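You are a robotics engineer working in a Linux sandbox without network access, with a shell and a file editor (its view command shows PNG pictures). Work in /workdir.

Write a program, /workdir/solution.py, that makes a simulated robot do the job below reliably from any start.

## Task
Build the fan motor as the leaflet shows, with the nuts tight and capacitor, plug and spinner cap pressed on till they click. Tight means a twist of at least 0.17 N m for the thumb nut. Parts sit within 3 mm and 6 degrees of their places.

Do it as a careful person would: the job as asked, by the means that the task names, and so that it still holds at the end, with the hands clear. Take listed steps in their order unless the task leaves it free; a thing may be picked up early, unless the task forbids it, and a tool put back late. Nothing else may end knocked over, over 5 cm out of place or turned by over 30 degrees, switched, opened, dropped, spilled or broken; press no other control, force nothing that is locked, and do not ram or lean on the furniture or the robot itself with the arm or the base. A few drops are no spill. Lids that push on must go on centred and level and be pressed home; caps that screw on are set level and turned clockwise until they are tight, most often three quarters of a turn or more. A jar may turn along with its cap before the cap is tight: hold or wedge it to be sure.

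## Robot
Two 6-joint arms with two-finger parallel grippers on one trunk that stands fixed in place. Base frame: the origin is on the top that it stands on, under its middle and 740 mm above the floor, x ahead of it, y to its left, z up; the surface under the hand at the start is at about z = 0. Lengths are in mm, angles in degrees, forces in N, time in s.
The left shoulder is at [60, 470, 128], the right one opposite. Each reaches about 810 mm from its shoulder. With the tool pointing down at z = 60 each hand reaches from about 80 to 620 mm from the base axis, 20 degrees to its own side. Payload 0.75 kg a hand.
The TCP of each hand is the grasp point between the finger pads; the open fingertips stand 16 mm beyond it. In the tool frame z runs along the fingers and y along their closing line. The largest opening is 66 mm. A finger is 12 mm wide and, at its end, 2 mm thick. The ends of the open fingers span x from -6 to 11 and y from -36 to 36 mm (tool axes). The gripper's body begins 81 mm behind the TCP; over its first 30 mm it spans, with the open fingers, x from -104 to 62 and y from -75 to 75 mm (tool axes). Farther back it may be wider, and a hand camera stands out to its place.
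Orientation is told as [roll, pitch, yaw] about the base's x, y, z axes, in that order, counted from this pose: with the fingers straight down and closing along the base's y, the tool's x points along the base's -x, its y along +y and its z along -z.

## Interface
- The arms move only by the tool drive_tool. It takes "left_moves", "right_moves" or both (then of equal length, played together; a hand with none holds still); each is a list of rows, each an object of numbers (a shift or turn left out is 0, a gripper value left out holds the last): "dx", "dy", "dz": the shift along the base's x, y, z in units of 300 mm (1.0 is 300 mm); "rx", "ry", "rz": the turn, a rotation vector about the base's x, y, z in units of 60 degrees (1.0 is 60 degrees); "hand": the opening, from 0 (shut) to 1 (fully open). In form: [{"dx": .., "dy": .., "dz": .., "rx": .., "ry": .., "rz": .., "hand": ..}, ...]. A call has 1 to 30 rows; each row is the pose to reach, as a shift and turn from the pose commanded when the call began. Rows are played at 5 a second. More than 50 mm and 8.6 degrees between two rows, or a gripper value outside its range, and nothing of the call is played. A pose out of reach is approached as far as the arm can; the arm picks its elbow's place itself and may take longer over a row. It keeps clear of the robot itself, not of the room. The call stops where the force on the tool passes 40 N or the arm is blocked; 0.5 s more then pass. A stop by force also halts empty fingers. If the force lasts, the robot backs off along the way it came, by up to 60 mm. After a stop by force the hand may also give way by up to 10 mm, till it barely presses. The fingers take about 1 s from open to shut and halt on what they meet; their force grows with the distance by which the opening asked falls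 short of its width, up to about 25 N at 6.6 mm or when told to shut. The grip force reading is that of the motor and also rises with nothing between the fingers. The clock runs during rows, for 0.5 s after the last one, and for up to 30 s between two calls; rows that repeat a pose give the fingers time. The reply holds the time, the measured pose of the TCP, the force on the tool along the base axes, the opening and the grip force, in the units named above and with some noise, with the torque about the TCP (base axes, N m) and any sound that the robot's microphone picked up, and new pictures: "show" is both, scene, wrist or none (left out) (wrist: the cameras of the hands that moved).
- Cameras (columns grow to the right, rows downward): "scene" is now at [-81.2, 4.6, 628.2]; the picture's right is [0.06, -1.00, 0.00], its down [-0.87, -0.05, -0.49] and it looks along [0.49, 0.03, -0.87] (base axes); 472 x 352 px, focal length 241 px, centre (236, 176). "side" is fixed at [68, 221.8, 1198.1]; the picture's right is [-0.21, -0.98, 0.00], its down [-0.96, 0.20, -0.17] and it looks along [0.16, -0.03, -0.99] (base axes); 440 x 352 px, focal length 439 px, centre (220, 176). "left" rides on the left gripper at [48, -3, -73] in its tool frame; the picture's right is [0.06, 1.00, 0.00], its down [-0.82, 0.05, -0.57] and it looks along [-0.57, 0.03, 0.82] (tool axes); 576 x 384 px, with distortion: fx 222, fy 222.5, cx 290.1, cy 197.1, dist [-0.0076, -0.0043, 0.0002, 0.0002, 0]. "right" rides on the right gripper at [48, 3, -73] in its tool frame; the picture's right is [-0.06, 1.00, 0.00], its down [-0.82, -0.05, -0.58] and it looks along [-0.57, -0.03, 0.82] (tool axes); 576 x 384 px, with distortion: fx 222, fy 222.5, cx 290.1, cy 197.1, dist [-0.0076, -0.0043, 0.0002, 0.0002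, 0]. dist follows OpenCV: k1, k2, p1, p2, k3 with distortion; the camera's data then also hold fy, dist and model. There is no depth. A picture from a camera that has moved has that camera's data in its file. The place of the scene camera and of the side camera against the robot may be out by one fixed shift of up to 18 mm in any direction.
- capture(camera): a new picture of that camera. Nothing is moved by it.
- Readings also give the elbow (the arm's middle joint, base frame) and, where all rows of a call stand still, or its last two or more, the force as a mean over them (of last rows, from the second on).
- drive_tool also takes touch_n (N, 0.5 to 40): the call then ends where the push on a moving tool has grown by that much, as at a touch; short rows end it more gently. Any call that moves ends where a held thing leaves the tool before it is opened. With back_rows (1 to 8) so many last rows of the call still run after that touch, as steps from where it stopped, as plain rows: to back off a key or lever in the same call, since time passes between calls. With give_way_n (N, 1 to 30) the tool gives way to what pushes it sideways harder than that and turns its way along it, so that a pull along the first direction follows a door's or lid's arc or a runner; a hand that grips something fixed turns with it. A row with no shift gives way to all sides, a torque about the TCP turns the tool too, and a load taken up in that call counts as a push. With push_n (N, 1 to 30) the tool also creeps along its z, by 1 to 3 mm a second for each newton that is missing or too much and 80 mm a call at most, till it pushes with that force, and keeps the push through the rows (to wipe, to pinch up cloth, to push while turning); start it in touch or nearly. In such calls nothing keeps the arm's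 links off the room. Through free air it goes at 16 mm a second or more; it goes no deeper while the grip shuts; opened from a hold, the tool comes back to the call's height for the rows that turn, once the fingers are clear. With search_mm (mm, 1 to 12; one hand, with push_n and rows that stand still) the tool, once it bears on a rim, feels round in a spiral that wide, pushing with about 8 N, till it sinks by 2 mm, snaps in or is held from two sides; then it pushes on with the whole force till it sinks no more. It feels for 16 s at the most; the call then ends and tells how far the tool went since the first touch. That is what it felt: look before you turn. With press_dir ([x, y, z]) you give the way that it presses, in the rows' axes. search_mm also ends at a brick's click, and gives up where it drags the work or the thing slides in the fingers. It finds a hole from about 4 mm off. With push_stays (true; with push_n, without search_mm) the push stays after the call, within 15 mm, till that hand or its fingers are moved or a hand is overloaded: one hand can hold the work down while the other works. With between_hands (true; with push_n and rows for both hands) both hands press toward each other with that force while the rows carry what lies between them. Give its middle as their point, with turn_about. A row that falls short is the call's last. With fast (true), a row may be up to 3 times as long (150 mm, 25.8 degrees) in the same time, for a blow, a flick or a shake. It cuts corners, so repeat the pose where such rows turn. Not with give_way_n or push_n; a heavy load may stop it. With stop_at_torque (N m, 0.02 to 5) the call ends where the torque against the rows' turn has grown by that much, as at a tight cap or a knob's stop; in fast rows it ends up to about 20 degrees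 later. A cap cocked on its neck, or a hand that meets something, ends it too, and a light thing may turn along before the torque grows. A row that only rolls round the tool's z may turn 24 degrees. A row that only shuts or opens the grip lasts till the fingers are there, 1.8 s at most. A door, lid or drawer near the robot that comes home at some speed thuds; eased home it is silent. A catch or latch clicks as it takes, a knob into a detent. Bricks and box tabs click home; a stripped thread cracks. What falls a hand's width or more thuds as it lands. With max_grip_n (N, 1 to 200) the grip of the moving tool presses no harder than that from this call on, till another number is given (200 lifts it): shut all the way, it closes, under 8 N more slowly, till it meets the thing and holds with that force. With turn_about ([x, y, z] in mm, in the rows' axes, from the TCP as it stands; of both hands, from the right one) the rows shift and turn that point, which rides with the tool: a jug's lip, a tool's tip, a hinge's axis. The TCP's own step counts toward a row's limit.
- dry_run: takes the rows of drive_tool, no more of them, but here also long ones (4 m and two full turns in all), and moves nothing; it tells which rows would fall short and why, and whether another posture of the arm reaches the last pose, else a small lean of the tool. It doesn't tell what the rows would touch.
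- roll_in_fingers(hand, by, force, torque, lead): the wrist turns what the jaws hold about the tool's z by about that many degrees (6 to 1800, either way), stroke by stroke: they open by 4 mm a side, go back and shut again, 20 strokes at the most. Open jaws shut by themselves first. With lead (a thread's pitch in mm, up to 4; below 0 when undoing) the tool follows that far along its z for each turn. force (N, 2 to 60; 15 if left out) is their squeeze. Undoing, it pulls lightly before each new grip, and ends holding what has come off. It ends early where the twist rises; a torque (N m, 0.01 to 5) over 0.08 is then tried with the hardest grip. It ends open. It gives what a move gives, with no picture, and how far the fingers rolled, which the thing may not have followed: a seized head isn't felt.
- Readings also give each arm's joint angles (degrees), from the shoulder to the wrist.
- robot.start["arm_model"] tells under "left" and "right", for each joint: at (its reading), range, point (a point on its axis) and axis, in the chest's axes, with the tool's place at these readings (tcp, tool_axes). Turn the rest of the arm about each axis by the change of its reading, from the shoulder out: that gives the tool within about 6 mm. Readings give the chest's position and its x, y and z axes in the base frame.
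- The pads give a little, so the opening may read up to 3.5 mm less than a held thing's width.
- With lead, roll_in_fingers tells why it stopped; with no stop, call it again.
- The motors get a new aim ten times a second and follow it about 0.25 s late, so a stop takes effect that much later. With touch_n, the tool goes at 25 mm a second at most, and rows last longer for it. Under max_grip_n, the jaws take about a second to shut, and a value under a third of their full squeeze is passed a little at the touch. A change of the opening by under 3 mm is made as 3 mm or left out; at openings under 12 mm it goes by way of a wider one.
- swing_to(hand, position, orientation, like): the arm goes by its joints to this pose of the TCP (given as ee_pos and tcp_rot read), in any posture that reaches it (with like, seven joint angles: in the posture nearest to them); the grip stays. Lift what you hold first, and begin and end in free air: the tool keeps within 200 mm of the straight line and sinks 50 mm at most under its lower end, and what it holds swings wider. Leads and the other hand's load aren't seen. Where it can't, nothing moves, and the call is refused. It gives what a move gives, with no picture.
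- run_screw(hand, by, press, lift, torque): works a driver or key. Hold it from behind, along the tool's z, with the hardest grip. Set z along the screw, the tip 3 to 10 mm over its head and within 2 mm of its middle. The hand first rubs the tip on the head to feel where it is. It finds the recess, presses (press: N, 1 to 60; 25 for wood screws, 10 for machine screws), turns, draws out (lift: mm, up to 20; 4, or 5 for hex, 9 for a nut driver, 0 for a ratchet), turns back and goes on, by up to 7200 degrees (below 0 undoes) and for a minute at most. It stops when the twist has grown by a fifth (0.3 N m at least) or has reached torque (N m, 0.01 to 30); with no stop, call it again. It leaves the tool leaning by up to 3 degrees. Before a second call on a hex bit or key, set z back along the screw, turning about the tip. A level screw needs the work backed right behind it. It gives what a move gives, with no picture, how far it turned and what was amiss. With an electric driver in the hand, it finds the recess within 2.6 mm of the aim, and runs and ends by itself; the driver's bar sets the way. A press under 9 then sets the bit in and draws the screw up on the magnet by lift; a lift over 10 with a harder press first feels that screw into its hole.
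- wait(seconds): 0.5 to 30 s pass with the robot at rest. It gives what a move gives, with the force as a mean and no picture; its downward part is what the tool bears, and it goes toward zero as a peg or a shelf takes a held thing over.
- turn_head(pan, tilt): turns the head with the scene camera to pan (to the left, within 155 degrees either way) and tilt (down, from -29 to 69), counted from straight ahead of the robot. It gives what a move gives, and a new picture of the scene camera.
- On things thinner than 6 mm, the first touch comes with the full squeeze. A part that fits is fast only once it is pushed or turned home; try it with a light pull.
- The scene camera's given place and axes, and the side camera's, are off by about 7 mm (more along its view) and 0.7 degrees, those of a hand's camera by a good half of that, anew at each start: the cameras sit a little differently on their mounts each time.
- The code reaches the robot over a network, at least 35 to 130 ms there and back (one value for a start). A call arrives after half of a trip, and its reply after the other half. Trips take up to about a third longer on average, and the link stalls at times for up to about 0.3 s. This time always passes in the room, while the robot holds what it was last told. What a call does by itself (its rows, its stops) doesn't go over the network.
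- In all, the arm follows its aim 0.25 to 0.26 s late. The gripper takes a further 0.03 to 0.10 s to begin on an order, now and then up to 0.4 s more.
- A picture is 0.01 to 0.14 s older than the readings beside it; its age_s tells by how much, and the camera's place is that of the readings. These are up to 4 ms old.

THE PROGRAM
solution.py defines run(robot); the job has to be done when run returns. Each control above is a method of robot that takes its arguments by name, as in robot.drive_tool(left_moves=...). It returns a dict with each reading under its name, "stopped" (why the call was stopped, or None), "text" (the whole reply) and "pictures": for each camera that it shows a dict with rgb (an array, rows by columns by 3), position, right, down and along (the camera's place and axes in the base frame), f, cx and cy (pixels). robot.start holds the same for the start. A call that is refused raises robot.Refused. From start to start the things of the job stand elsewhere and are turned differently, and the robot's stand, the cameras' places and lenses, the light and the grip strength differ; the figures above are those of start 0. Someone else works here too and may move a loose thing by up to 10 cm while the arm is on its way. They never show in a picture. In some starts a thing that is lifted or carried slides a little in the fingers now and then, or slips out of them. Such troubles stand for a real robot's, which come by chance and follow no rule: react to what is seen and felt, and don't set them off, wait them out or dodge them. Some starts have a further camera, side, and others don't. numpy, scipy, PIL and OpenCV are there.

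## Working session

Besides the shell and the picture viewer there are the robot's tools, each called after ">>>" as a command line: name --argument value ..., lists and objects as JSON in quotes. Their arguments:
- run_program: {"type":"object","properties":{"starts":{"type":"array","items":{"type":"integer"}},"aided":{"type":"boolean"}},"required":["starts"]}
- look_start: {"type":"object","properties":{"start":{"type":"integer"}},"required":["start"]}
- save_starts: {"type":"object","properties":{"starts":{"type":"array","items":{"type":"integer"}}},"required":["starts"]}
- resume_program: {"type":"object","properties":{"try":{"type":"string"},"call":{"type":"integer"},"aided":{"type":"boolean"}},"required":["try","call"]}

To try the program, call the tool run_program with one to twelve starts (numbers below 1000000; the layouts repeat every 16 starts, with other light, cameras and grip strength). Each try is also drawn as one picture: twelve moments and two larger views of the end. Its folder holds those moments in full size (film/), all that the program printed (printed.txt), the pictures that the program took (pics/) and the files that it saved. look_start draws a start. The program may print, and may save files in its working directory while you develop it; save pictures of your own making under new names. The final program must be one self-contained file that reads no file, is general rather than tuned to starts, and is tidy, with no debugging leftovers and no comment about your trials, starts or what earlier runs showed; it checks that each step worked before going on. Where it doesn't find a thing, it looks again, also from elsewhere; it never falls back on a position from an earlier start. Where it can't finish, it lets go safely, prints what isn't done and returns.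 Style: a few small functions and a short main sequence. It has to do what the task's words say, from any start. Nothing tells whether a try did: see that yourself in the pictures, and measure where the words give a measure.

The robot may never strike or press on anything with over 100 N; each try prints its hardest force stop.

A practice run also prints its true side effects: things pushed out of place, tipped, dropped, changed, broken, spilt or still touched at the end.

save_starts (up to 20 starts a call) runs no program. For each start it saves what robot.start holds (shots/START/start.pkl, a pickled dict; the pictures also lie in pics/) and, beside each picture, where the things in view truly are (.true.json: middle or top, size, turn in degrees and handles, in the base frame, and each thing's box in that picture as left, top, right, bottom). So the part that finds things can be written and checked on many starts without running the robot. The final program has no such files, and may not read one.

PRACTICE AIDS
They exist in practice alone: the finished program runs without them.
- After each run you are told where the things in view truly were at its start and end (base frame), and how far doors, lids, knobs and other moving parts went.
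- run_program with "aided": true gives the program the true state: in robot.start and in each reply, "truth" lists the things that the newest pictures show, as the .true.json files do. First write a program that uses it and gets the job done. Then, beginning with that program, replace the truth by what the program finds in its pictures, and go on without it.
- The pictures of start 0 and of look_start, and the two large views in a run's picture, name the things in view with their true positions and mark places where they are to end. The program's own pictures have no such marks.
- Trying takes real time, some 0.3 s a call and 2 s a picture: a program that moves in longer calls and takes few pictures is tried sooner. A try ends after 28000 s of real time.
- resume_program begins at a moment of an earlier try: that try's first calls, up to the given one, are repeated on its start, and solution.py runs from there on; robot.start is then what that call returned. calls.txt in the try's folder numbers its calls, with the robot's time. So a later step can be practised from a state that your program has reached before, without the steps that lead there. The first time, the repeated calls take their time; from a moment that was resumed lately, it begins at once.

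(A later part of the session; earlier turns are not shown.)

```bash
cd /workdir; cat src/j_handle.py src/k_build.py exp/e9.py tools/devlog.py tools/mk.sh
```

```text
# ---------------------------------------------------------------- picking up and putting down

PADS = np.array([3.25, 0, 12.0])


def pick_costs(arm, kind, at, relief):
    """What it costs to take a part with each of its grips, and the pose, among those that look alike, to take it at."""
    grips = GRIPS[kind]
    table = costs(arm, (at @ kind.alike)[:, None] @ grips.holds, grips.widths + SPARE_OPENING, relief)
    return table.min(axis=0) + grips.costs, at @ kind.alike[table.argmin(axis=0)]


def put_costs(bench, arm, kind, holds, widths, relief, near):
    """What it costs to set a part down for the left hand from each of these holds, and the best pose for each.
    It is laid down only where it can't be stood up, and so that it can be stood up next."""
    rests, upright = resting(kind)
    spots, extra = free_spots({arm, bench.left}, relief, np.linalg.norm(apply(rests[0], kind.hull)[:, :2], axis=1).max(), near)
    places = (spots[:, None] @ YAWS).reshape(-1, 1, 4, 4) @ rests
    onward = np.zeros(places.shape[:2]) + extra.repeat(len(YAWS))[:, None]
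    grips = GRIPS[kind]
    halfway = np.abs(grips.leans - 45) < 8
    for number in np.flatnonzero(~upright):
        tools = places[:, number, None] @ grips.holds[halfway]
        table = [costs(other, tools, grips.widths[halfway] + SPARE_OPENING, relief) for other in bench.arms]
        lying = relief.settle(kind, places[:, number])[:, 2, 3] - places[:, number, 2, 3] < 0.5
        onward[:, number] += np.where(lying, 5 + np.min(table, axis=(0, 2), initial=np.inf), np.inf)
    places, onward = places[np.isfinite(onward)], onward[np.isfinite(onward)]
    table = costs(arm, places[:, None] @ holds, widths + SPARE_OPENING, relief) + onward[:, None]
    return table.min(axis=0), places[table.argmin(axis=0)]


def refit(bench, part, view):
    """Updates a loose part from a close view; a part that doesn't show there is lost."""
    mm, degrees = (1, 3) if part.leans else (0.5, 0.5)
    rested = bench.ground().settle(part.kind, part.at, 2 * part.leans)
    expected = rested if abs((rested - part.at)[2, 3]) < 3.5 else part.at
    prior = stiffness((3, 3, mm), (degrees, degrees, 6), lever=part.middle - part.at[:3, 3])
    seen = track(part.kind, view, expected, prior, bench.near(part.middle, part))
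    log('   refit', part.kind.name, 'q %.2f' % seen.quality, np.array(DBG[-2:])[:, 2].astype(float), difference(seen.at, part.at) * DEG)
    dump(view, [(part.kind, seen.at)], 'refit')
    if seen.quality < 0.42:
        bench.loose.remove(part)
        raise Mishap(f'the {part.kind.name} is no longer where it was', part.middle)
    part.at = seen.at


def check_hold(arm, view):
    """Measures how the part lies in the fingers, where it may have swung or slid. The rotor, which is seen along
    its shaft, shows little of its depth."""
    load = arm.load
    expected = view.tool @ load.at
    prior = stiffness((1.5, 0.4, 0.1 if load.kind is ROTOR else 1), (3, 5, 1.5), view.tool, apply(view.tool, PADS) - expected[:3, 3])
    starts = [view.tool @ shift(*PADS + slide * Z) @ turn(Y, swing) @ shift(*-PADS) @ load.at
              for slide, swing in ((0, 0), (0, -8), (0, 8), (3.5, 0), (7, 0))]
    fits = [fit(load.kind, [view], at, prior, view.hand[:2], masked=False) for at in starts]
    fitted = fits[np.argmax([fitted.share + 0.04 * (fitted is fits[0]) for fitted in fits])]
    log('   hold', load.kind.name, 'gap %.1f len %.0f' % (arm.gap, fitted.length), np.array([f.share for f in fits]), difference(inverse(view.tool) @ fitted.at, load.at) * DEG, off_truth(apply(fitted.at, load.kind.middle)))
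    dump(view, [(load.kind, fitted.at)], 'hold')
    load.at = inverse(view.tool) @ fitted.at


def pick(bench, arm, part, hold, width):
    """Takes a loose part, with the tool at a pose given in the part's axes, and lifts it."""
    opening = roomy(arm, part.at @ hold, width + np.array([SPARE_OPENING, 15, 22]), bench.relief(but=part))
    for _ in range(3):
        before = part.middle
        refit(bench, part, bench.look(arm, part.at @ hold @ shift(z=-APPROACH), opening=opening))
        if np.linalg.norm(part.middle - before) < 4:
            break
    goal = part.at @ hold
    if not arm.feel(goal):
        arm.trim(goal, PADS, 0.9)
    log('   at grip', difference(inverse(goal) @ arm.tool, np.eye(4)) * DEG, 'push', arm.push)
    if np.linalg.norm((arm.tool - goal)[:3, 3]) < 4:
        arm.grip(0)
    log('   gripped gap %.1f (width %.1f) force %.1f' % (arm.gap, width, arm.reply[arm.side + '_finger_force']))
    if not -5 < arm.gap - width < 2:
        arm.shunned.append(goal)
        let_go(arm, opening)
        bench.loose.remove(part)
        raise Mishap(f'the fingers missed the {part.kind.name}', part.middle)
    bench.loose.remove(part)
    at = inverse(arm.tool) @ part.at
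    arm.load, arm.held_gap, arm.fetched_from = Part(part.kind, shift(y=-apply(at @ hold, PADS)[1]) @ at), arm.gap, part.at
    arm.move(shift(z=35) @ arm.tool, speed=60, show='wrist')
    check_hold(arm, seen_by(arm))


def let_go(arm, opening):
    """Opens the hand and draws it back; gives the view from there."""
    arm.load = None
    arm.grip(opening)
    arm.move(arm.tool @ shift(z=-APPROACH), speed=70, show='wrist')
    return seen_by(arm)


def put_down(bench, arm):
    """Sets the part in a hand down on a free spot that the left hand reaches, or else where it came from."""
    load, width, relief = arm.load, arm.gap + 2, bench.relief()
    cost, places = put_costs(bench, arm, load.kind, inverse(load.at)[None], width, relief, arm.tool[:3, 3] * [1, 1, 0])
    place = places[0] if np.isfinite(cost[0]) else arm.fetched_from
    log('  put', load.kind.name, 'cost', cost, 'at', place[:3, 3], 'axis', place[:3, 2])
    check_hold(arm, bench.look(arm, shift(z=18) @ place @ inverse(load.at)))
    goal = place @ inverse(load.at)
    arm.move(shift(z=5) @ goal, speed=50)
    arm.touch(shift(z=-8) @ goal, 6, 12)
    log('   down', difference(arm.tool @ load.at, place) * DEG, 'push', arm.push)
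    part = Part(load.kind, shift(*(arm.tool @ load.at - place)[:2, 3]) @ place)
    bench.loose.append(part)
    refit(bench, part, let_go(arm, roomy(arm, goal, width + np.array([SPARE_OPENING, 15, 22]), relief)))


def fetch(bench, kind, place, lean):
    """Gets a part into the left hand, held so that it can go to its place with the hand leaning no more than so
    many degrees. A part that is out of reach or lies on its side is first set down nearer or upright."""
    grips, left = GRIPS[kind], bench.left
    fitting = costs(left, (place @ kind.alike)[:, None] @ grips.holds, grips.widths + 7, bench.relief()).min(axis=0)
    fitting = np.where(grips.leans <= lean, fitting + grips.leans / 12, np.inf)
    log(' fitting', fitting.min(), grips.leans[fitting.argmin()], grips.widths[fitting.argmin()], grips.costs[fitting.argmin()])
    if not np.isfinite(fitting.min()):
        raise Unfinished(f'the hand has no room to fit the {kind.name}')
    for _ in range(4):
        plans = []
        for part in [part for part in bench.loose if part.kind is kind]:
            relief = bench.relief(but=part)
            picking, poses = pick_costs(left, kind, part.at, relief)
            total = picking + fitting - fitting.min()
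            plans.append((total.min(), True, left, part, poses[total.argmin()], total.argmin()))
            for arm in bench.arms if total.min() > 3 else ():
                picking, poses = pick_costs(arm, kind, part.at, relief)
                some = np.argsort(picking)[:min(40, np.isfinite(picking).sum())]
                if len(some):
                    near = part.middle * [1, 1, 0]
                    total = 3 + picking[some] + put_costs(bench, arm, kind, grips.holds[some], grips.widths[some], relief, near)[0]
                    plans.append((total.min(), False, arm, part, poses[some[total.argmin()]], some[total.argmin()]))
        if not plans:
            raise Mishap(f'no {kind.name} is known')
        cost, direct, arm, part, at, grip = min(plans, key=lambda plan: plan[0])
        log(' plan', kind.name, part.middle, 'direct' if direct else 'move', arm.side, 'cost %.1f lean %.0f width %.0f tool tilt %.0f' % (cost, grips.leans[grip], grips.widths[grip], angle_between((at @ grips.holds[grip])[:3, 2], -Z)), np.array([p[0] for p in plans]))
        if not np.isfinite(cost):
            raise Unfinished(f'the hand has no room to take the {kind.name}')
        part.at = at
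        pick(bench, arm, part, grips.holds[grip], grips.widths[grip])
        if direct:
            return
        put_down(bench, arm)
    raise Mishap(f'the {kind.name} could not be brought within reach')


# ---------------------------------------------------------------- building

# A step gives the part, its place on the base, the built-in part that guides it, how far above its place it meets
# the first rim and how far below all others it counts as in, and how far the hand may lean.
Step = collections.namedtuple('Step', 'kind place guide rim slack lean', defaults=(3, 15))
STEPS = [
    Step(BEARING, shift(z=24.1), None, 2, 0.9),
    Step(YOKE, shift(z=40.1), None, 67.9),
    *[Step(kind, turn(Z, angle) @ shift(32.6, 0, 28.6), YOKE, 37.5, lean=8)
      for kind, angle in ((RED_POLE, 90), (RED_POLE, 270), (YELLOW_POLE, 0), (YELLOW_POLE, 180))],
    Step(ROTOR, shift(z=24.1), BEARING, 42, 4),
    Step(SPACER, shift(z=69.1), ROTOR, 97),
    Step(BEARING, shift(z=83.1), ROTOR, 83),
    Step(SHIELD, shift(z=66.1), None, 41.9, 2),
    *[Step(NUT, quarter @ shift(STUD, STUD, 97.2), None, 10.8, 7.5, 0) for quarter in QUARTERS],
    Step(PLUG, shift(0, 85, 24.1), None, 9, 4.5, 8),
    Step(CAPACITOR, shift(0, -85, 24.1), None, 8.5, 4.5, 8),
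    Step(COLLAR, shift(z=116.7), ROTOR, 49.4),
    Step(IMPELLER, shift(z=126.7), ROTOR, 39.4),
    Step(CAP, shift(z=154.2), ROTOR, 11.9, 4.5, 8),
]


def drift(bench, view):
    """The small move that takes the motor from where it is kept to where this view shows it."""
    base = bench.fixed[BASE]
    others = [(kind, at) for kind, at in view.hand + bench.near(base[:3, 3]) if kind is not BASE]
    fitted = fit(BASE, [view], base, stiffness(1.2, 0.3, lever=view.at[:3, 3] - base[:3, 3]), others)
    log('   base share %.2f len %.0f' % (fitted.share, fitted.length), difference(fitted.at, base) * DEG)
    dump(view, [(BASE, fitted.at)], 'base', others)
    return fitted.at @ inverse(base)


def beside(bench, part, view, moved):
    """What may hide a built-in part in a view that shows the motor moved by so much."""
    return view.hand + [(kind, moved @ at) for kind, at in bench.near(part.middle, part)]


def place_of(bench, step):
    """Where a step's part belongs, going by how its guide sits."""
    guide = next((part for part in bench.built if part.kind is step.guide), None)
    if not guide:
        return bench.fixed[BASE] @ step.place
    nominal = bench.fixed[BASE] @ next(other.place for other in STEPS if other.kind is step.guide)
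    leaning = onto(Z, guide.at[:3, 2]) if step.guide is ROTOR else np.eye(4)
    foot = np.r_[guide.at[:2, 3], nominal[2, 3]]
    return shift(*foot) @ leaning @ shift(*-nominal[:3, 3]) @ bench.fixed[BASE] @ step.place


def over(arm, place, height):
    """The tool's pose that has the part in the hand so far above a place."""
    return place @ shift(z=height) @ inverse(arm.load.at)


def height_over(arm, place):
    return (inverse(place) @ arm.tool @ arm.load.at)[2, 3]


def aim(bench, step):
    """Brings the part in the left hand over its place, and gives that place as the hand's camera has it."""
    arm, place, height = bench.left, place_of(bench, step), max(step.rim, 78 * (step.kind is SHIELD)) + 12
    for _ in range(3):
        goal = over(arm, place, height)
        view = bench.look(arm, goal)
        check_hold(arm, view)
        moved = drift(bench, view)
        for guide in [part for part in bench.built if part.kind is step.guide is not BEARING]:
            prior = stiffness(0.3, (1.5, 1.5, 0.5) if guide.kind is ROTOR else 0.4)
            seen = fit(guide.kind, [view], moved @ guide.at, prior, beside(bench, guide, view, moved))
            log('   guide', guide.kind.name, 'share %.2f len %.0f' % (seen.share, seen.length), difference(seen.at, moved @ guide.at) * DEG)
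            dump(view, [(guide.kind, seen.at)], 'guide', beside(bench, guide, view, moved))
            guide.at = inverse(moved) @ seen.at
        place = moved @ place_of(bench, step)
        if np.linalg.norm((over(arm, place, height) - goal)[:3, 3]) < 2:
            break
    return place


def lower(arm, place, step):
    """Lowers the part in the hand into its place, feeling for the way in where it bears on a rim. The first rim is
    passed by the shoulder alone, whose moves scatter least. Tells whether the part got there."""
    ready = arm.chain(arm.dipped(arm.solve(over(arm, place, step.rim))[0], -3))[0]
    touched = arm.touch(ready)
    if not touched:
        arm.trim(ready, arm.load.at[:3, 3], 0.45)
        log('  over rim', step.rim, off_place(arm, place))
        touched = arm.drive([arm.dipped(arm.joints, height_over(arm, place) - step.rim + 7)], 10, True, touch_n=8)
    log('  dipped', touched, off_place(arm, place))
    for width in (3, 3, 5, 0):
        if not touched:
            aside = (inverse(place) @ arm.tool @ arm.load.at)[:2, 3]
            log('  lowered', arm.touch(over(arm, place @ shift(*aside * 0.6), -8)), off_place(arm, place))
        if height_over(arm, place) < step.slack or arm.clicked or not width:
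            return bool(width) or height_over(arm, place) < step.slack
        arm.seek(-place[:3, 2], width, 10)
        log('  sought', off_place(arm, place), {k: v for k, v in arm.reply.items() if 'went' in k or k in ('stopped', 'heard')}, arm.reply['text'].split('\n')[-1][:150])
        touched = height_over(arm, place) < step.slack


def press(arm, place):
    """Pushes the part in the hand home, harder each time, till it clicks."""
    for force in (14, 22, 30):
        if not arm.clicked:
            arm.touch(over(arm, place, -12), force, 8)
            log('  pressed', force, off_place(arm, place), arm.reply.get('heard'))
    return arm.clicked


def screw_on(arm, place):
    """Turns the nut in the hand down its stud; tells whether it came tight."""
    arm.load = None
    for _ in range(4):
        arm.note(arm.robot.roll_in_fingers(hand=arm.side, by=900, force=12, torque=0.25, lead=1))
        log('  rolled', (inverse(place) @ arm.tool)[:3, 3], 'roll %.0f gap %.1f' % (arm.joints[5], arm.gap), arm.reply['stopped'], arm.reply.get('heard'), [line for line in arm.reply['text'].split('\n') if not line.startswith(('left_', 'right_', 'chest', 'head', 'truth'))])
        arm.lead = arm.lead_for(arm.joints, 0)
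        if arm.reply['stopped']:
            return True
    return False


def insert(bench, step):
    """Takes the part in the left hand to its place and fastens it there."""
    arm, kind, relief = bench.left, step.kind, bench.relief()
    tools = place_of(bench, step) @ kind.alike @ inverse(arm.load.at)
    spare = arm.solve(shift(z=step.rim + 15) @ tools)[1]
    awkward = costs(arm, tools, arm.gap + 8, relief).clip(0, 50) + (10 - spare).clip(0) / 5 + 20 * tools[:, 2, 2]
    arm.load.at = arm.load.at @ inverse(kind.alike[awkward.argmin()])
    place = aim(bench, step) @ spoil(step)
    opening, arm.clicked = roomy(arm, over(arm, place, 0), arm.gap + np.array([7, 11, 16]), relief), False
    if not lower(arm, place, step):
        arm.move(shift(z=step.rim + 15 - height_over(arm, place)) @ arm.tool, speed=40)
        raise Mishap(f'the {kind.name} would not go in')
    fast = screw_on(arm, place) if kind is NUT else press(arm, place) if kind in (PLUG, CAPACITOR, CAP) else True
    view = let_go(arm, opening)
    moved, part = drift(bench, view), Part(kind, place_of(bench, step))
    others = beside(bench, part, view, moved)
    tight = track(kind, view, moved @ part.at, stiffness((1, 1, 0.3), 1), others, 1, 1)
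    free = track(kind, view, moved @ part.at, stiffness(3, 5), others)
    dump(view, [(kind, tight.at)], 'built', others)
    nominal = inverse(moved @ bench.fixed[BASE] @ step.place)
    log(' RESULT', kind.name, fast, 'tight q %.2f' % tight.quality, difference(nominal @ tight.at, np.eye(4)) * DEG, 'free q %.2f' % free.quality, difference(nominal @ free.at, np.eye(4)) * DEG, off_truth(part.middle))
    part.at = inverse(moved) @ tight.at
    bench.built.append(part)
NEEDED = [s.kind for s in STEPS]
def run(robot):
    r = Logged(robot); bench = Bench(r, NEEDED); t = _time.process_time()
    bench.survey()
    for p in bench.loose: log(p.kind.name, p.middle, 'q %.2f' % p.quality, 'tilt %.0f' % angle_between(p.at[:3, 2], Z))
    checkpoint(bench, 'survey')
    steps(r, bench, ORDER(robot), t)
def steps(r, bench, order, t):
    for n in order:
        step = STEPS[n]; log('STEP', n, step.kind.name, 'cpu %.0f' % (_time.process_time() - t)); spot = None
        for attempt in range(3):
            try:
                if spot is not None:
                    where, spot = spot, None; bench.search(where * [1, 1, 0])
                for arm in bench.arms:
                    if arm.load: put_down(bench, arm)
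                fetch(bench, step.kind, place_of(bench, step), step.lean); insert(bench, step); checkpoint(bench, f's{n}'); break
            except Mishap as e: log('MISHAP', e); spot = e.spot
            except Unfinished as e:
                log('UNFINISHED', e); break
            except Exception:
                log('CRASH', _tb.format_exc()); return
    print('calls', r.n, 'cpu %.0f' % (_time.process_time() - t))
def ORDER(robot):
    order, SPOIL[0] = {0: ((0, 6, 7, 8, 16, 17, 18), 0), 6: ((0, 6, 7, 8), 1.5), 1: ((1, 2, 3, 4, 5), 1.2), 8: ((1, 9, 10, 11), 0), 9: ((1, 9, 10, 11), 1.5),
        2: ((14, 15, 0), 0), 10: ((14, 15, 0), 1.5), 12: ((15, 14, 0, 1), 0)}[which(robot)]
    return order


# ---- dev only
import pickle as _pickle, time as _time, traceback as _tb, glob as _glob, os as _os
cv2.setNumThreads(1)
class Logged:
    def __init__(s, robot):
        global _R
        _R = s; s.r = robot; s.start = robot.start; s.Refused = robot.Refused; s.f = open('log.pkl', 'wb'); s.n = 0; s.t = robot.start.get('time_s', 0); s.dump('start', {}, robot.start)
    def dump(s, name, kw, o):
        o = dict(o); o['pictures'] = {k: {a: b for a, b in v.items() if a != 'rgb'} for k, v in o.get('pictures', {}).items()}
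        _pickle.dump((name, kw, o), s.f); s.f.flush()
    def __getattr__(s, name):
        def call(**kw):
            o = getattr(s.r, name)(**kw); s.n += 1; s.dump(name, kw, o); s.t = o.get('time_s', s.t); s.last = o
            if o.get('stopped') and 'as much as was asked' not in o['stopped']: log('   STOP', o['stopped'][:170])
            return o
        return call
_LOG = open('dev.txt', 'w') if not globals().get('OFFLINE') else None
_R = None
def log(*a):
    print(*([f'[{_R.n} {_R.t:.0f}s]'] if _R else []), *a, file=_LOG, flush=True)
np.set_printoptions(precision=2, suppress=True, linewidth=220)
DEG = np.array([1, 1, 1, 57.2958, 57.2958, 57.2958])
def _kinds(): return {k.name: k for k in globals().values() if isinstance(k, Kind)}
def state_of(bench):
    parts = lambda L: [(p.kind.name, p.at, p.quality, p.evidence) for p in L]
    return dict(arms=[{k: v for k, v in vars(a).items() if k not in ('robot', 'reply')} for a in bench.arms], working=bench.working.side,
                fixed={k.name if k.name != 'leaflet' else float(k.corners[:, 1].max()) + 1e-3 * n: v for n, (k, v) in enumerate(bench.fixed.items())}, built=parts(bench.built), loose=parts(bench.loose), clutter=np.uint16(bench.clutter))
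def checkpoint(bench, tag, **more):
    import zlib
    open(f'cp_{_R.n}_{tag}.z', 'wb').write(zlib.compress(_pickle.dumps(dict(state_of(bench), t=_R.t, **more))))
def restored(robot, needed, path):
    import zlib
    d = _pickle.loads(zlib.decompress(open(path, 'rb').read())); K = _kinds(); b = Bench.__new__(Bench); b.needed = collections.Counter(needed); b.arms = []
    for v in d['arms']:
        a = Arm.__new__(Arm); vars(a).update(v); a.robot = robot; a.reply = dict(robot.start, pictures={}); b.arms.append(a)
    b.arms = tuple(b.arms); b.left, b.right = b.arms; b.working = b.left if d['working'] == 'left' else b.right
    b.bumps = 0; b.fixed = {K[k] if k in K else Kind('leaflet', leaflet_model(k), spacing=50): v for k, v in d['fixed'].items()}; b.built, b.loose = ([Part(K[p[0]], *p[1:]) for p in d[k]] for k in ('built', 'loose')); b.clutter = np.float32(d['clutter'])
    return b, d
_ND = [0]
def dump(view, items, tag, others=None):
    if _R is None: return
    _ND[0] += 1; s, a = items[0]; sc = 3 if s.radius < 40 else 2 if s.radius < 80 else 1.25
    im = cv2.resize(cv2.convertScaleAbs(view.image[..., ::-1], alpha=1.25), None, fx=sc, fy=sc, interpolation=cv2.INTER_CUBIC)
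    idx = view.outline(s, a, view.hand[:2] if others is None else others, False)[0]; uv = (view.project(apply(a, s.points[idx])) + 0.5) * sc - 0.5
    for u, v in uv.clip(-99, 9999): cv2.circle(im, (int(u * 16), int(v * 16)), 7, (0, 255, 0), -1, cv2.LINE_AA, 4)
    c = np.median(uv, axis=0) if len(uv) else np.array([288, 192]) * sc
    im = np.ascontiguousarray(cv2.getRectSubPix(im, (400, 400), tuple(np.float64(c.round().clip(0, 2000) + .5)))[::-1, ::-1])
    cv2.putText(im, f'{_R.n} {tag} {s.name}', (4, 16), 0, .55, (255, 255, 255), 2); cv2.imwrite(f'd_{_ND[0]:03d}_{tag}.jpg', im)
_FP = {0: [340.1, 102.3], 1: [340.1, 100.8], 2: [342.8, 91.7], 4: [330.0, 128.9], 5: [353.8, 350.1], 6: [337.8, 108.3], 7: [308.3, 173.9], 8: [312.6, 167.1], 9: [311.7, 168.6], 10: [344.0, 86.4], 11: [345.8, 78.7], 12: [345.6, 235.8], 13: [342.3, 94.2], 14: [396.1, 470.5], 15: [339.5, 245.5]}
def which(robot): return min(_FP, key=lambda s: np.linalg.norm(np.subtract(_FP[s], robot.start["left_ee_pos"][:2])))
def off_place(arm, place): return f"{difference(inverse(place) @ arm.tool @ arm.load.at, np.eye(4)) * DEG} push {arm.push}"
def off_truth(point):
    T = (getattr(_R, 'last', None) or {}).get('truth') or []
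    T = T.get('things', []) if isinstance(T, dict) else T
    if not T: return ''
    t = min(T, key=lambda t: np.linalg.norm(np.subtract(t.get('centre', t.get('top')), point)))
    return f"TRUE {np.subtract(t.get('centre', t.get('top')), point).round(1)} tilt {t.get('tilt')}"
SPOIL = [0]
def spoil(step):
    a = RANDOM.uniform(0, 6.28); log('   spoiled by', SPOIL[0] * np.array([np.cos(a), np.sin(a)])) if SPOIL[0] else None
    return shift(SPOIL[0] * np.cos(a), SPOIL[0] * np.sin(a))
#!/bin/bash
# usage: mk.sh exp/e4.py
cd /workdir; cat src/*.py tools/devlog.py $1 > solution.py
```

```bash
cd /workdir; ls runs | tail -30; cat tools/ins.sh; for r in 012_start0 012_start6; do echo == $r; bash tools/ins.sh $r 150; done
```

```text
007_start15
007_start2
007_start5
007_start7
007_start9
008_start0
008_start1
008_start13
008_start4
008_start6
008_start8
009_start0
009_start1
009_start4
009_start7
010_start0
011_start0
011_start1
011_start2
011_start6
011_start8
011_start9
012_start0
012_start1
012_start10
012_start12
012_start2
012_start6
012_start8
012_start9
#!/bin/bash
# ins.sh RUN [width] : insertion lines only
grep 'STEP\|over rim\|dipped\|lowered\|sought\|wiggle\|RESULT\|spoil\|MISHAP\|UNFIN\|CRASH\|pressed\|rolled' /workdir/runs/$1/dev.txt | sed "s/  */ /g; s/\[ /[/g; s/head pan.*//; s/'stopped': None, //; s/the left tool went since the first touch/went/; s/stopped in row 2 (left hand): //g; s/; the commanded pose is now the measured one//g; s/it sank and bears again, or is held from two sides/SANK/g" | cut -c1-${2:-200}
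== 012_start0
[75 328s] STEP 0 bearing cpu 68
[104 430s] over rim 2 [0.12 -0.65 4.47 -0.54 -0.04 0.16] push -1.4
[106 433s] dipped True [-1.85 0.17 1.91 -0.04 0.75 0.05] push -1.6
[107 444s] sought [8.14 6.62 1.67 -0.36 0.41 -0.34] push 6.8 {'went': [8.1, 8.0, 0.5]} 
[109 446s] lowered True [7.77 6.83 0.54 -0.06 0.21 -0.33] push 1.6
[111 449s] RESULT bearing True tight q 0.12 [-0.89 0.31 0.29 -0.03 -0.74 0.05] free q 0.74 [7.56 6.63 1.78 -1.66 1.04 -0.97] TRUE [5.7 9.2 4.4] tilt 0
[111 449s] STEP 6 rotor cpu 79
[144 533s] over rim 42 [-0.24 -0.43 44.38 0.07 -0.06 -0. ] push -4.2
[146 536s] dipped False [-1.53 1.31 35.88 1.09 0.74 0.02] push -3.7
[148 539s] lowered True [-1.31 -3.16 11.67 -1.36 -0.88 -0. ] push 0.6
[149 551s] sought [-5.03 -1.82 0.77 -1.35 -0.88 0.05] push 0.8 {'stopped': 'SANK', 'went': [-4.2, 1.6, -10.6]} SANK
[151 554s] RESULT rotor True tight q 0.17 [-0.46 -0.36 0.05 -0.5 1.81 -0.06] free q 0.23 [-16.63 9.6 1.03 9.29 3.15 1.5 ] TRUE [-45.4 -19.1 -15.1] til
[151 554s] STEP 7 spacer cpu 88
[166 583s] over rim 97 [0.48 0.53 99.8 -0.04 0.05 0.36] push -0.9
[168 585s] dipped False [1.78 0.27 90.78 1.09 0.6 0.4 ] push 0.0
[170 590s] lowered False [1.25 -0.07 -8.5 0.3 0.06 0.29] push 1.7
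[172 594s] RESULT spacer True tight q -0.19 [2.91 -1.41 -0.01 -0.66 1.52 -0.01] free q 0.10 [-3.64 -5.96 -1.83 5.48 -3.24 -0.11] TRUE [-3.6 -0.3 -45.1
[172 594s] STEP 8 bearing cpu 91
[172 594s] UNFINISHED the hand has no room to take the bearing
[172 594s] STEP 16 drive collar cpu 92
[206 681s] over rim 49.4 [-0.6 0.79 52.64 -0.32 -0.07 -0.36] push -0.9
[208 683s] dipped False [0.34 -0.25 42.04 0.78 0.98 -0.29] push -0.7
[210 687s] lowered False [0.6 0.44 -8.79 -0.06 0.05 0.01] push 0.6
[212 690s] RESULT drive collar True tight q -0.17 [2.64 -0.5 -0.09 -0.82 2.09 -0.02] free q 0.22 [1.6 -17.37 -0.84 4.47 6.86 0.15] TRUE [-2.9 1. -77.6
[212 690s] STEP 17 impeller cpu 102
[228 728s] over rim 39.4 [-0.57 0.22 41.72 -0.1 0.13 -0.09] push -2.9
[230 731s] dipped False [0.55 -0.69 33.42 0.71 0.84 -0.03] push -1.1
[232 734s] lowered False [-0.08 -0.42 -7.41 0.38 -0.1 -0.16] push 0.7
[234 737s] RESULT impeller True tight q 0.01 [5.07 3.4 -0.1 -1.28 2.9 -0.93] free q 0.15 [0.24 1.57 -6.04 6.04 23.38 -2.59] TRUE [13.6 13.5 -84.7] til
[234 737s] STEP 18 spinner cap cpu 105
[291 868s] MISHAP the fingers missed the spinner cap
[349 1029s] over rim 11.9 [0.54 0.76 13.76 0.49 0.01 -0.01] push -2.3
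[351 1032s] dipped False [2.12 -0.68 6.22 1.04 0.39 0.12] push -0.9
[353 1034s] lowered False [1.45 -0.84 -7.32 0. -0.06 -0.02] push 2.4
[355 1036s] pressed 14 [-0.23 -1.36 -11.12 -0.13 -0.1 -0.1 ] push 0.8 None
[357 1038s] pressed 22 [-0.19 0.11 -14.01 -0. -0.06 0.22] push 1.6 None
[359 1040s] pressed 30 [0.58 -1. -10.07 -0.23 -0.28 0. ] push -2.4 None
[361 1042s] RESULT spinner cap False tight q -0.52 [6.96 1.45 -0.17 -0.67 2.87 0. ] free q -0.07 [25.91 -6.93 2.83 -0.64 13.66 0.26] TRUE [24.2 13.6 -
== 012_start6
[76 325s] STEP 0 bearing cpu 72
[120 451s] spoiled by [-1.43 0.45]
[123 454s] over rim 2 [0.61 -0.84 5.47 -0.34 -0.56 -0.3 ] push 1.4
[125 457s] dipped True [-1.62 1.09 2.64 0.5 0.3 -0.31] push -0.5
[126 474s] sought [3.05 0.02 0.52 -0.18 0.92 -0.01] push 1.6 {'went': [2.1, 1.2, -1.1]} 
[128 477s] RESULT bearing True tight q 0.59 [-0.17 0.23 -0.46 -0.03 1.99 -0.04] free q 0.69 [1.29 0.21 -3.16 0.17 -1.33 0.06] TRUE [-1.4 0.3 0.4] tilt
[128 477s] STEP 6 rotor cpu 97
[157 556s] spoiled by [-0.32 1.47]
[162 561s] over rim 42 [0.42 -2.73 45.6 -0.88 -0.4 -0.17] push -2.6
[164 564s] dipped False [0.37 -2.1 38.08 -0.04 0.13 -0.24] push -2.5
[166 567s] lowered False [1.53 -3.7 -3.4 -0.67 -0.3 -0.04] push 6.5
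[168 570s] RESULT rotor True tight q 0.54 [-0.3 0.4 -0.09 0.42 0.06 0.02] free q 0.57 [0.04 -0.71 -6.34 0.83 1.41 -0.25] TRUE [-2.3 0.1 -0.1] tilt 0
[168 570s] STEP 7 spacer cpu 107
[195 646s] spoiled by [1.21 0.89]
[200 651s] over rim 97 [-0.87 1.33 99.72 0.04 0.17 -0.04] push -1.2
[202 653s] dipped False [-1.06 0.61 92.6 0.88 0.93 -0.13] push 0.4
[205 660s] lowered True [-1.22 -0.47 0.65 -0.05 0.14 0. ] push -2.9
[207 663s] RESULT spacer True tight q 0.53 [-0.05 0.38 -0.11 0.19 -0.41 0.02] free q 0.53 [0.78 -0.33 -2.67 -0.32 -2.7 -0.28] TRUE [-2. 1.3 0.9] tilt 
[207 663s] STEP 8 bearing cpu 116
[207 663s] UNFINISHED the hand has no room to take the bearing
```

```bash
cd /workdir; cat tools/inv.py tools/invall.sh tools/ph.py tools/ed.py tools/dev.py; cat tools/rp.py | head -40
```

```text
# inventory evaluation on logged surveys: inv.py RUN...
from q3 import *
import dev
NAMES={'motor bearing':'bearing','stator yoke':'stator yoke','red wound pole':'red pole','yellow wound pole':'yellow pole','rotor':'rotor','brass spacer':'spacer','front end shield':'end shield','thumb nut':'thumb nut','drive collar':'drive collar','fan impeller':'impeller'}
def known(st):
    T=[(NAMES.get(t['name'],t['name']),np.array(t.get('centre',t.get('top')),float),t.get('tilt',0)) for t in truth(st)]
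    return T
def judge(b,st):
    T=known(st); out=[]; used=set()
    for n,c,tilt in T:
        m=[p for p in b.loose if np.linalg.norm((p.middle-c)[:2])<(14 if p.kind.radius<40 else 30)]
        if not m: out.append(f'MISS {n} {c} t{tilt}'); continue
        p=m[0]; used.add(id(p)); t=angle_between(p.at[:3,2],Z); t=min(t,180-t) if len(p.kind.alike)>(ROUND if p.kind.round else 4) or p.kind is IMPELLER else t
        tt=min(tilt or 0,180-(tilt or 0)) if p.kind in (BEARING,SPACER,COLLAR,YOKE) else tilt or 0
        if p.kind.name not in n: out.append(f'KIND {n} as {p.kind.name} {c} q{p.quality:.2f}')
        elif abs(t-tt)>12 or abs(p.middle[2]-c[2])>4: out.append(f'POSE {n} {c} t{tilt} got {p.middle.round()} t{t:.0f} q{p.quality:.2f}')
    rest=[f'{p.kind.name[:9]} {p.middle.round()} t{angle_between(p.at[:3,2],Z):.0f} q{p.quality:.2f}' for p in b.loose if id(p) not in used]
    return f'n={len(b.loose)} minq={min(p.quality for p in b.loose):.2f} '+'; '.join(out)+' || '+'; '.join(rest)
if __name__=='__main__':
    for run in sys.argv[1:]:
        st=int(run.split('start')[1]); L,b,V=calviews(run); t=time.process_time(); dev._LOG=open(f'/tmp/inv_{run}.txt','w')
        b.loose=[]; b.bumps=0
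        for a in b.arms: a.load=None; a.shunned=[]
        b.fixed.update(Hints(V[:17],b.things(),(340,-480),TABLE[1],4).leaflets()); print(*[(at[:2,3].round(),k.corners[:,1].max().round()) for k,at in list(b.fixed.items())[2:]],end=' ')
        h=Hints(V[:17],b.things(),*TABLE); b.take_stock(h,V[:17],LARGE_KINDS)
        h=Hints(V,b.things(),*TABLE); b.take_stock(h,V,LARGE_KINDS+SMALL_KINDS); b.clutter=h.heights()
        pickle.dump(state_of(b),open(f'/tmp/inv_{run}.pkl','wb'))
        print(run,f'{time.process_time()-t:.0f}s',judge(b,st).replace('.  ',' ').replace('. ',' ').replace('.]',']').replace('  ',' '),flush=True)
cd /workdir; (python3 tools/inv.py 012_start0 012_start1 012_start2 012_start6 012_start8 012_start9 012_start10 012_start12 > /tmp/i1.txt 2>&1 &  python3 tools/inv.py 008_start4 007_start5 007_start7 007_start11 008_start13 007_start14 007_start15 011_start9 > /tmp/i2.txt 2>&1; wait); cat /tmp/i1.txt /tmp/i2.txt
# planner harness: ideal execution on survey checkpoints
from q3 import *
import dev
RUNS={0:'012_start0',1:'012_start1',2:'012_start2',4:'008_start4',5:'007_start5',6:'012_start6',7:'007_start7',8:'012_start8',9:'012_start9',10:'012_start10',11:'007_start11',12:'012_start12',13:'008_start13',14:'007_start14',15:'007_start15'}
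def bench_of(st):
    run=RUNS[st]; f,n=cp(run); L=loadlog(run); b,d=restored(Stub(L),[s.kind for s in STEPS],f); b.bumps=0
    for a in b.arms:
        a.shunned=[]; a.load=None; a.fetched_from=None
    return b
def relief_picture(b,marks=(),box=((0,660),(-480,480))):
    r=b.relief(); (x0,x1),(y0,y1)=box; g=np.mgrid[x1:x0:-1,y1:y0:-1,0:1].transpose(1,2,3,0)[:,:,0]*1.0
    h=r.under(g); im=cv2.applyColorMap(np.uint8(np.sqrt(h/330).clip(0,1)*255),cv2.COLORMAP_TURBO)
    for p in b.loose: cv2.putText(im,p.kind.name.split()[-1][:4],(int(y1-p.middle[1])+10,int(x1-p.middle[0])),0,.45,(255,255,255),1)
    return im
if __name__=='__main__':
    ims=[]
    for st in map(int,sys.argv[1:]):
        b=bench_of(st); L,b2,V=calviews(RUNS[st])
        from sv import ortho
        ims.append(np.hstack([ortho(V,0,660,-480,480,5),relief_picture(b)]))
    cv2.imwrite('/workdir/view/a.png',cv2.resize(np.vstack(ims),None,fx=.8,fy=.8,interpolation=cv2.INTER_AREA))
def sub(p,*pairs):
    p='/workdir/'+p; s=open(p).read()
    for a,b in pairs:
        assert s.count(a)==1,(p,a,s.count(a)); s=s.replace(a,b)
    open(p,'w').write(s)
def cut(p,a,b,new):
    p='/workdir/'+p; s=open(p).read(); assert s.count(a)==1,(p,a,s.count(a)); i=s.index(a); j=s.index(b,i+1) if b else len(s)
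    open(p,'w').write(s[:i]+new+s[j:])
import os; os.environ['OPENBLAS_NUM_THREADS']='1'
import sys,pickle,json,glob,time
sys.path.insert(0,'/workdir/tools')
OFFLINE=True
for f in sorted(glob.glob('/workdir/src/*.py')): exec(compile(open(f).read(),f,'exec'))
exec(compile(open('/workdir/tools/devlog.py').read(),'devlog.py','exec'))
from mont import mont
np.set_printoptions(precision=2,suppress=True,linewidth=200)
cv2.setNumThreads(1)
DEG=np.array([1,1,1,57.2958,57.2958,57.2958])
def draw(view,items,scale=2,crop=None,gain=1.3,colours=((0,255,0),(255,0,255),(0,255,255),(255,255,0)),others=(),centre=None,masked=True,labels=None):
    im=cv2.resize(cv2.convertScaleAbs(view.image[...,::-1],alpha=gain),None,fx=scale,fy=scale,interpolation=cv2.INTER_CUBIC); U=[]
    for k,(s,a) in enumerate(items):
        idx=view.outline(s,a,[o for j,o in enumerate(items) if j!=k]+list(others),masked)[0]; uv=(view.project(apply(a,s.points[idx]))+0.5)*scale-0.5; U.append(uv)
        for u,v in uv: cv2.circle(im,(int(u*16),int(v*16)),int(4*scale**.7),colours[k%len(colours)],-1,cv2.LINE_AA,4)
    if crop:
        U=U[0]; c=(view.project(centre)*scale if centre is not None else (U.min(0)+U.max(0))/2 if len(U) else np.array([288,192])*scale); w=int(crop*scale)
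        im=cv2.getRectSubPix(im,(w,w),(float(round(c[0]))+.5*(w%2==0),float(round(c[1]))+.5*(w%2==0)))
    im=np.ascontiguousarray(im[::-1,::-1])
    for (s,a),l in zip(items,labels or []):
        u,v=view.project(apply(a,s.middle))*scale; cv2.putText(im,l,(int(im.shape[1]-u)+8,int(im.shape[0]-v)-8),cv2.FONT_HERSHEY_SIMPLEX,.42,(255,255,255),1)
    return im
def dimfit(make,D,free,sights,spreads=(2,2,1.5,1.5,1,1,.8,.8),spacing=1.5,prior=None,dsig=1.0,masked=True):
    # sights: list of [views, pose, others]
    D=dict(D); D0=dict(D); n=len(free); prior=stiffness(20,10) if prior is None else prior; A0=[s[1] for s in sights]
    for sg in spreads:
        sol=Solid(make(D),spacing); dP=[]
        for k in free:
            for e in (1e-4,-1e-4):
                P=Solid(make({**D,k:D[k]+e}),spacing).points
                if len(P)==len(sol.points): break
            dP.append((P-sol.points)/e)
        N=n+6*len(sights); H=np.zeros((N,N)); b=np.zeros(N); H[:n,:n]=np.eye(n)/dsig**2; b[:n]=[(D0[k]-D[k])/dsig**2 for k in free]; st=[]
        for v,(views,at,others) in enumerate(sights):
            s=slice(n+6*v,n+6*v+6); H[s,s]+=prior; b[s]+=prior@difference(A0[v],at); cols=np.r_[0:n,n+6*v:n+6*v+6]
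            for view in views:
                idx,paints=view.outline(sol,at,others,masked)
                if len(idx)==0: continue
                P=apply(at,sol.points[idx]); uv,nn,ln=view.lines(P,sol.tangents[idx]@at[:3,:3].T); off,w=view.match(uv,nn,paints,sg)
                Q=apply(inverse(view.at),P); m=nn*view.lens[0,0]/Q[:,2:]; g=np.c_[m,-(m*Q[:,:2]).sum(1)/Q[:,2]]@view.at[:3,:3].T
                J=np.c_[np.array([np.sum(g*(d[idx]@at[:3,:3].T),1) for d in dP]).T.reshape(len(idx),n),g,np.cross(P-at[:3,3],g)]; ww=w*ln.clip(0,3)/3/sg**2
                H[np.ix_(cols,cols)]+=J.T@(J*ww[:,None]); b[cols]+=J.T@(ww*off); st.append((w.mean(),np.sqrt((w*off**2).sum()/w.sum())))
        x=np.linalg.solve(H,b)
        for i,k in enumerate(free): D[k]+=x[i]
        for v in range(len(sights)): sights[v][1]=nudged(sights[v][1],x[n+6*v:n+6*v+6])
    sd=np.sqrt(np.diag(np.linalg.inv(H)))[:n]
    print(', '.join(f"{k}={D[k]:.2f}"+(f"(?{s:.1f})" if s>0.2 else '') for k,s in zip(free,sd)),'| w,rms',np.mean(st,0))
    return D
# replays the pictures of a logged run as Views
from logs import *
def logviews(run,upto=999):
    L=loadlog(run); st=Stub(L); arms={h:Arm(st,h) for h in ('left','right')}; V=[]
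    for n,(name,kw,o) in enumerate(L[1:upto+1],1):
        for h,a in arms.items():
            if h+'_ee_pos' in o: a.note(o)
            if h in o['pictures'] and 'file' in o['pictures'][h]: v=View(a,withrgb(o['pictures'][h])); v.n=n; V.append(v)
    return L,(arms['left'],arms['right']),V
def whiten(arms,V):
    for a in arms:
        a.white=np.median([v.table for v in V[:17] if v.arm is a],axis=0)
    for v in V: v.table=v.table_colour(v.arm.white)
```

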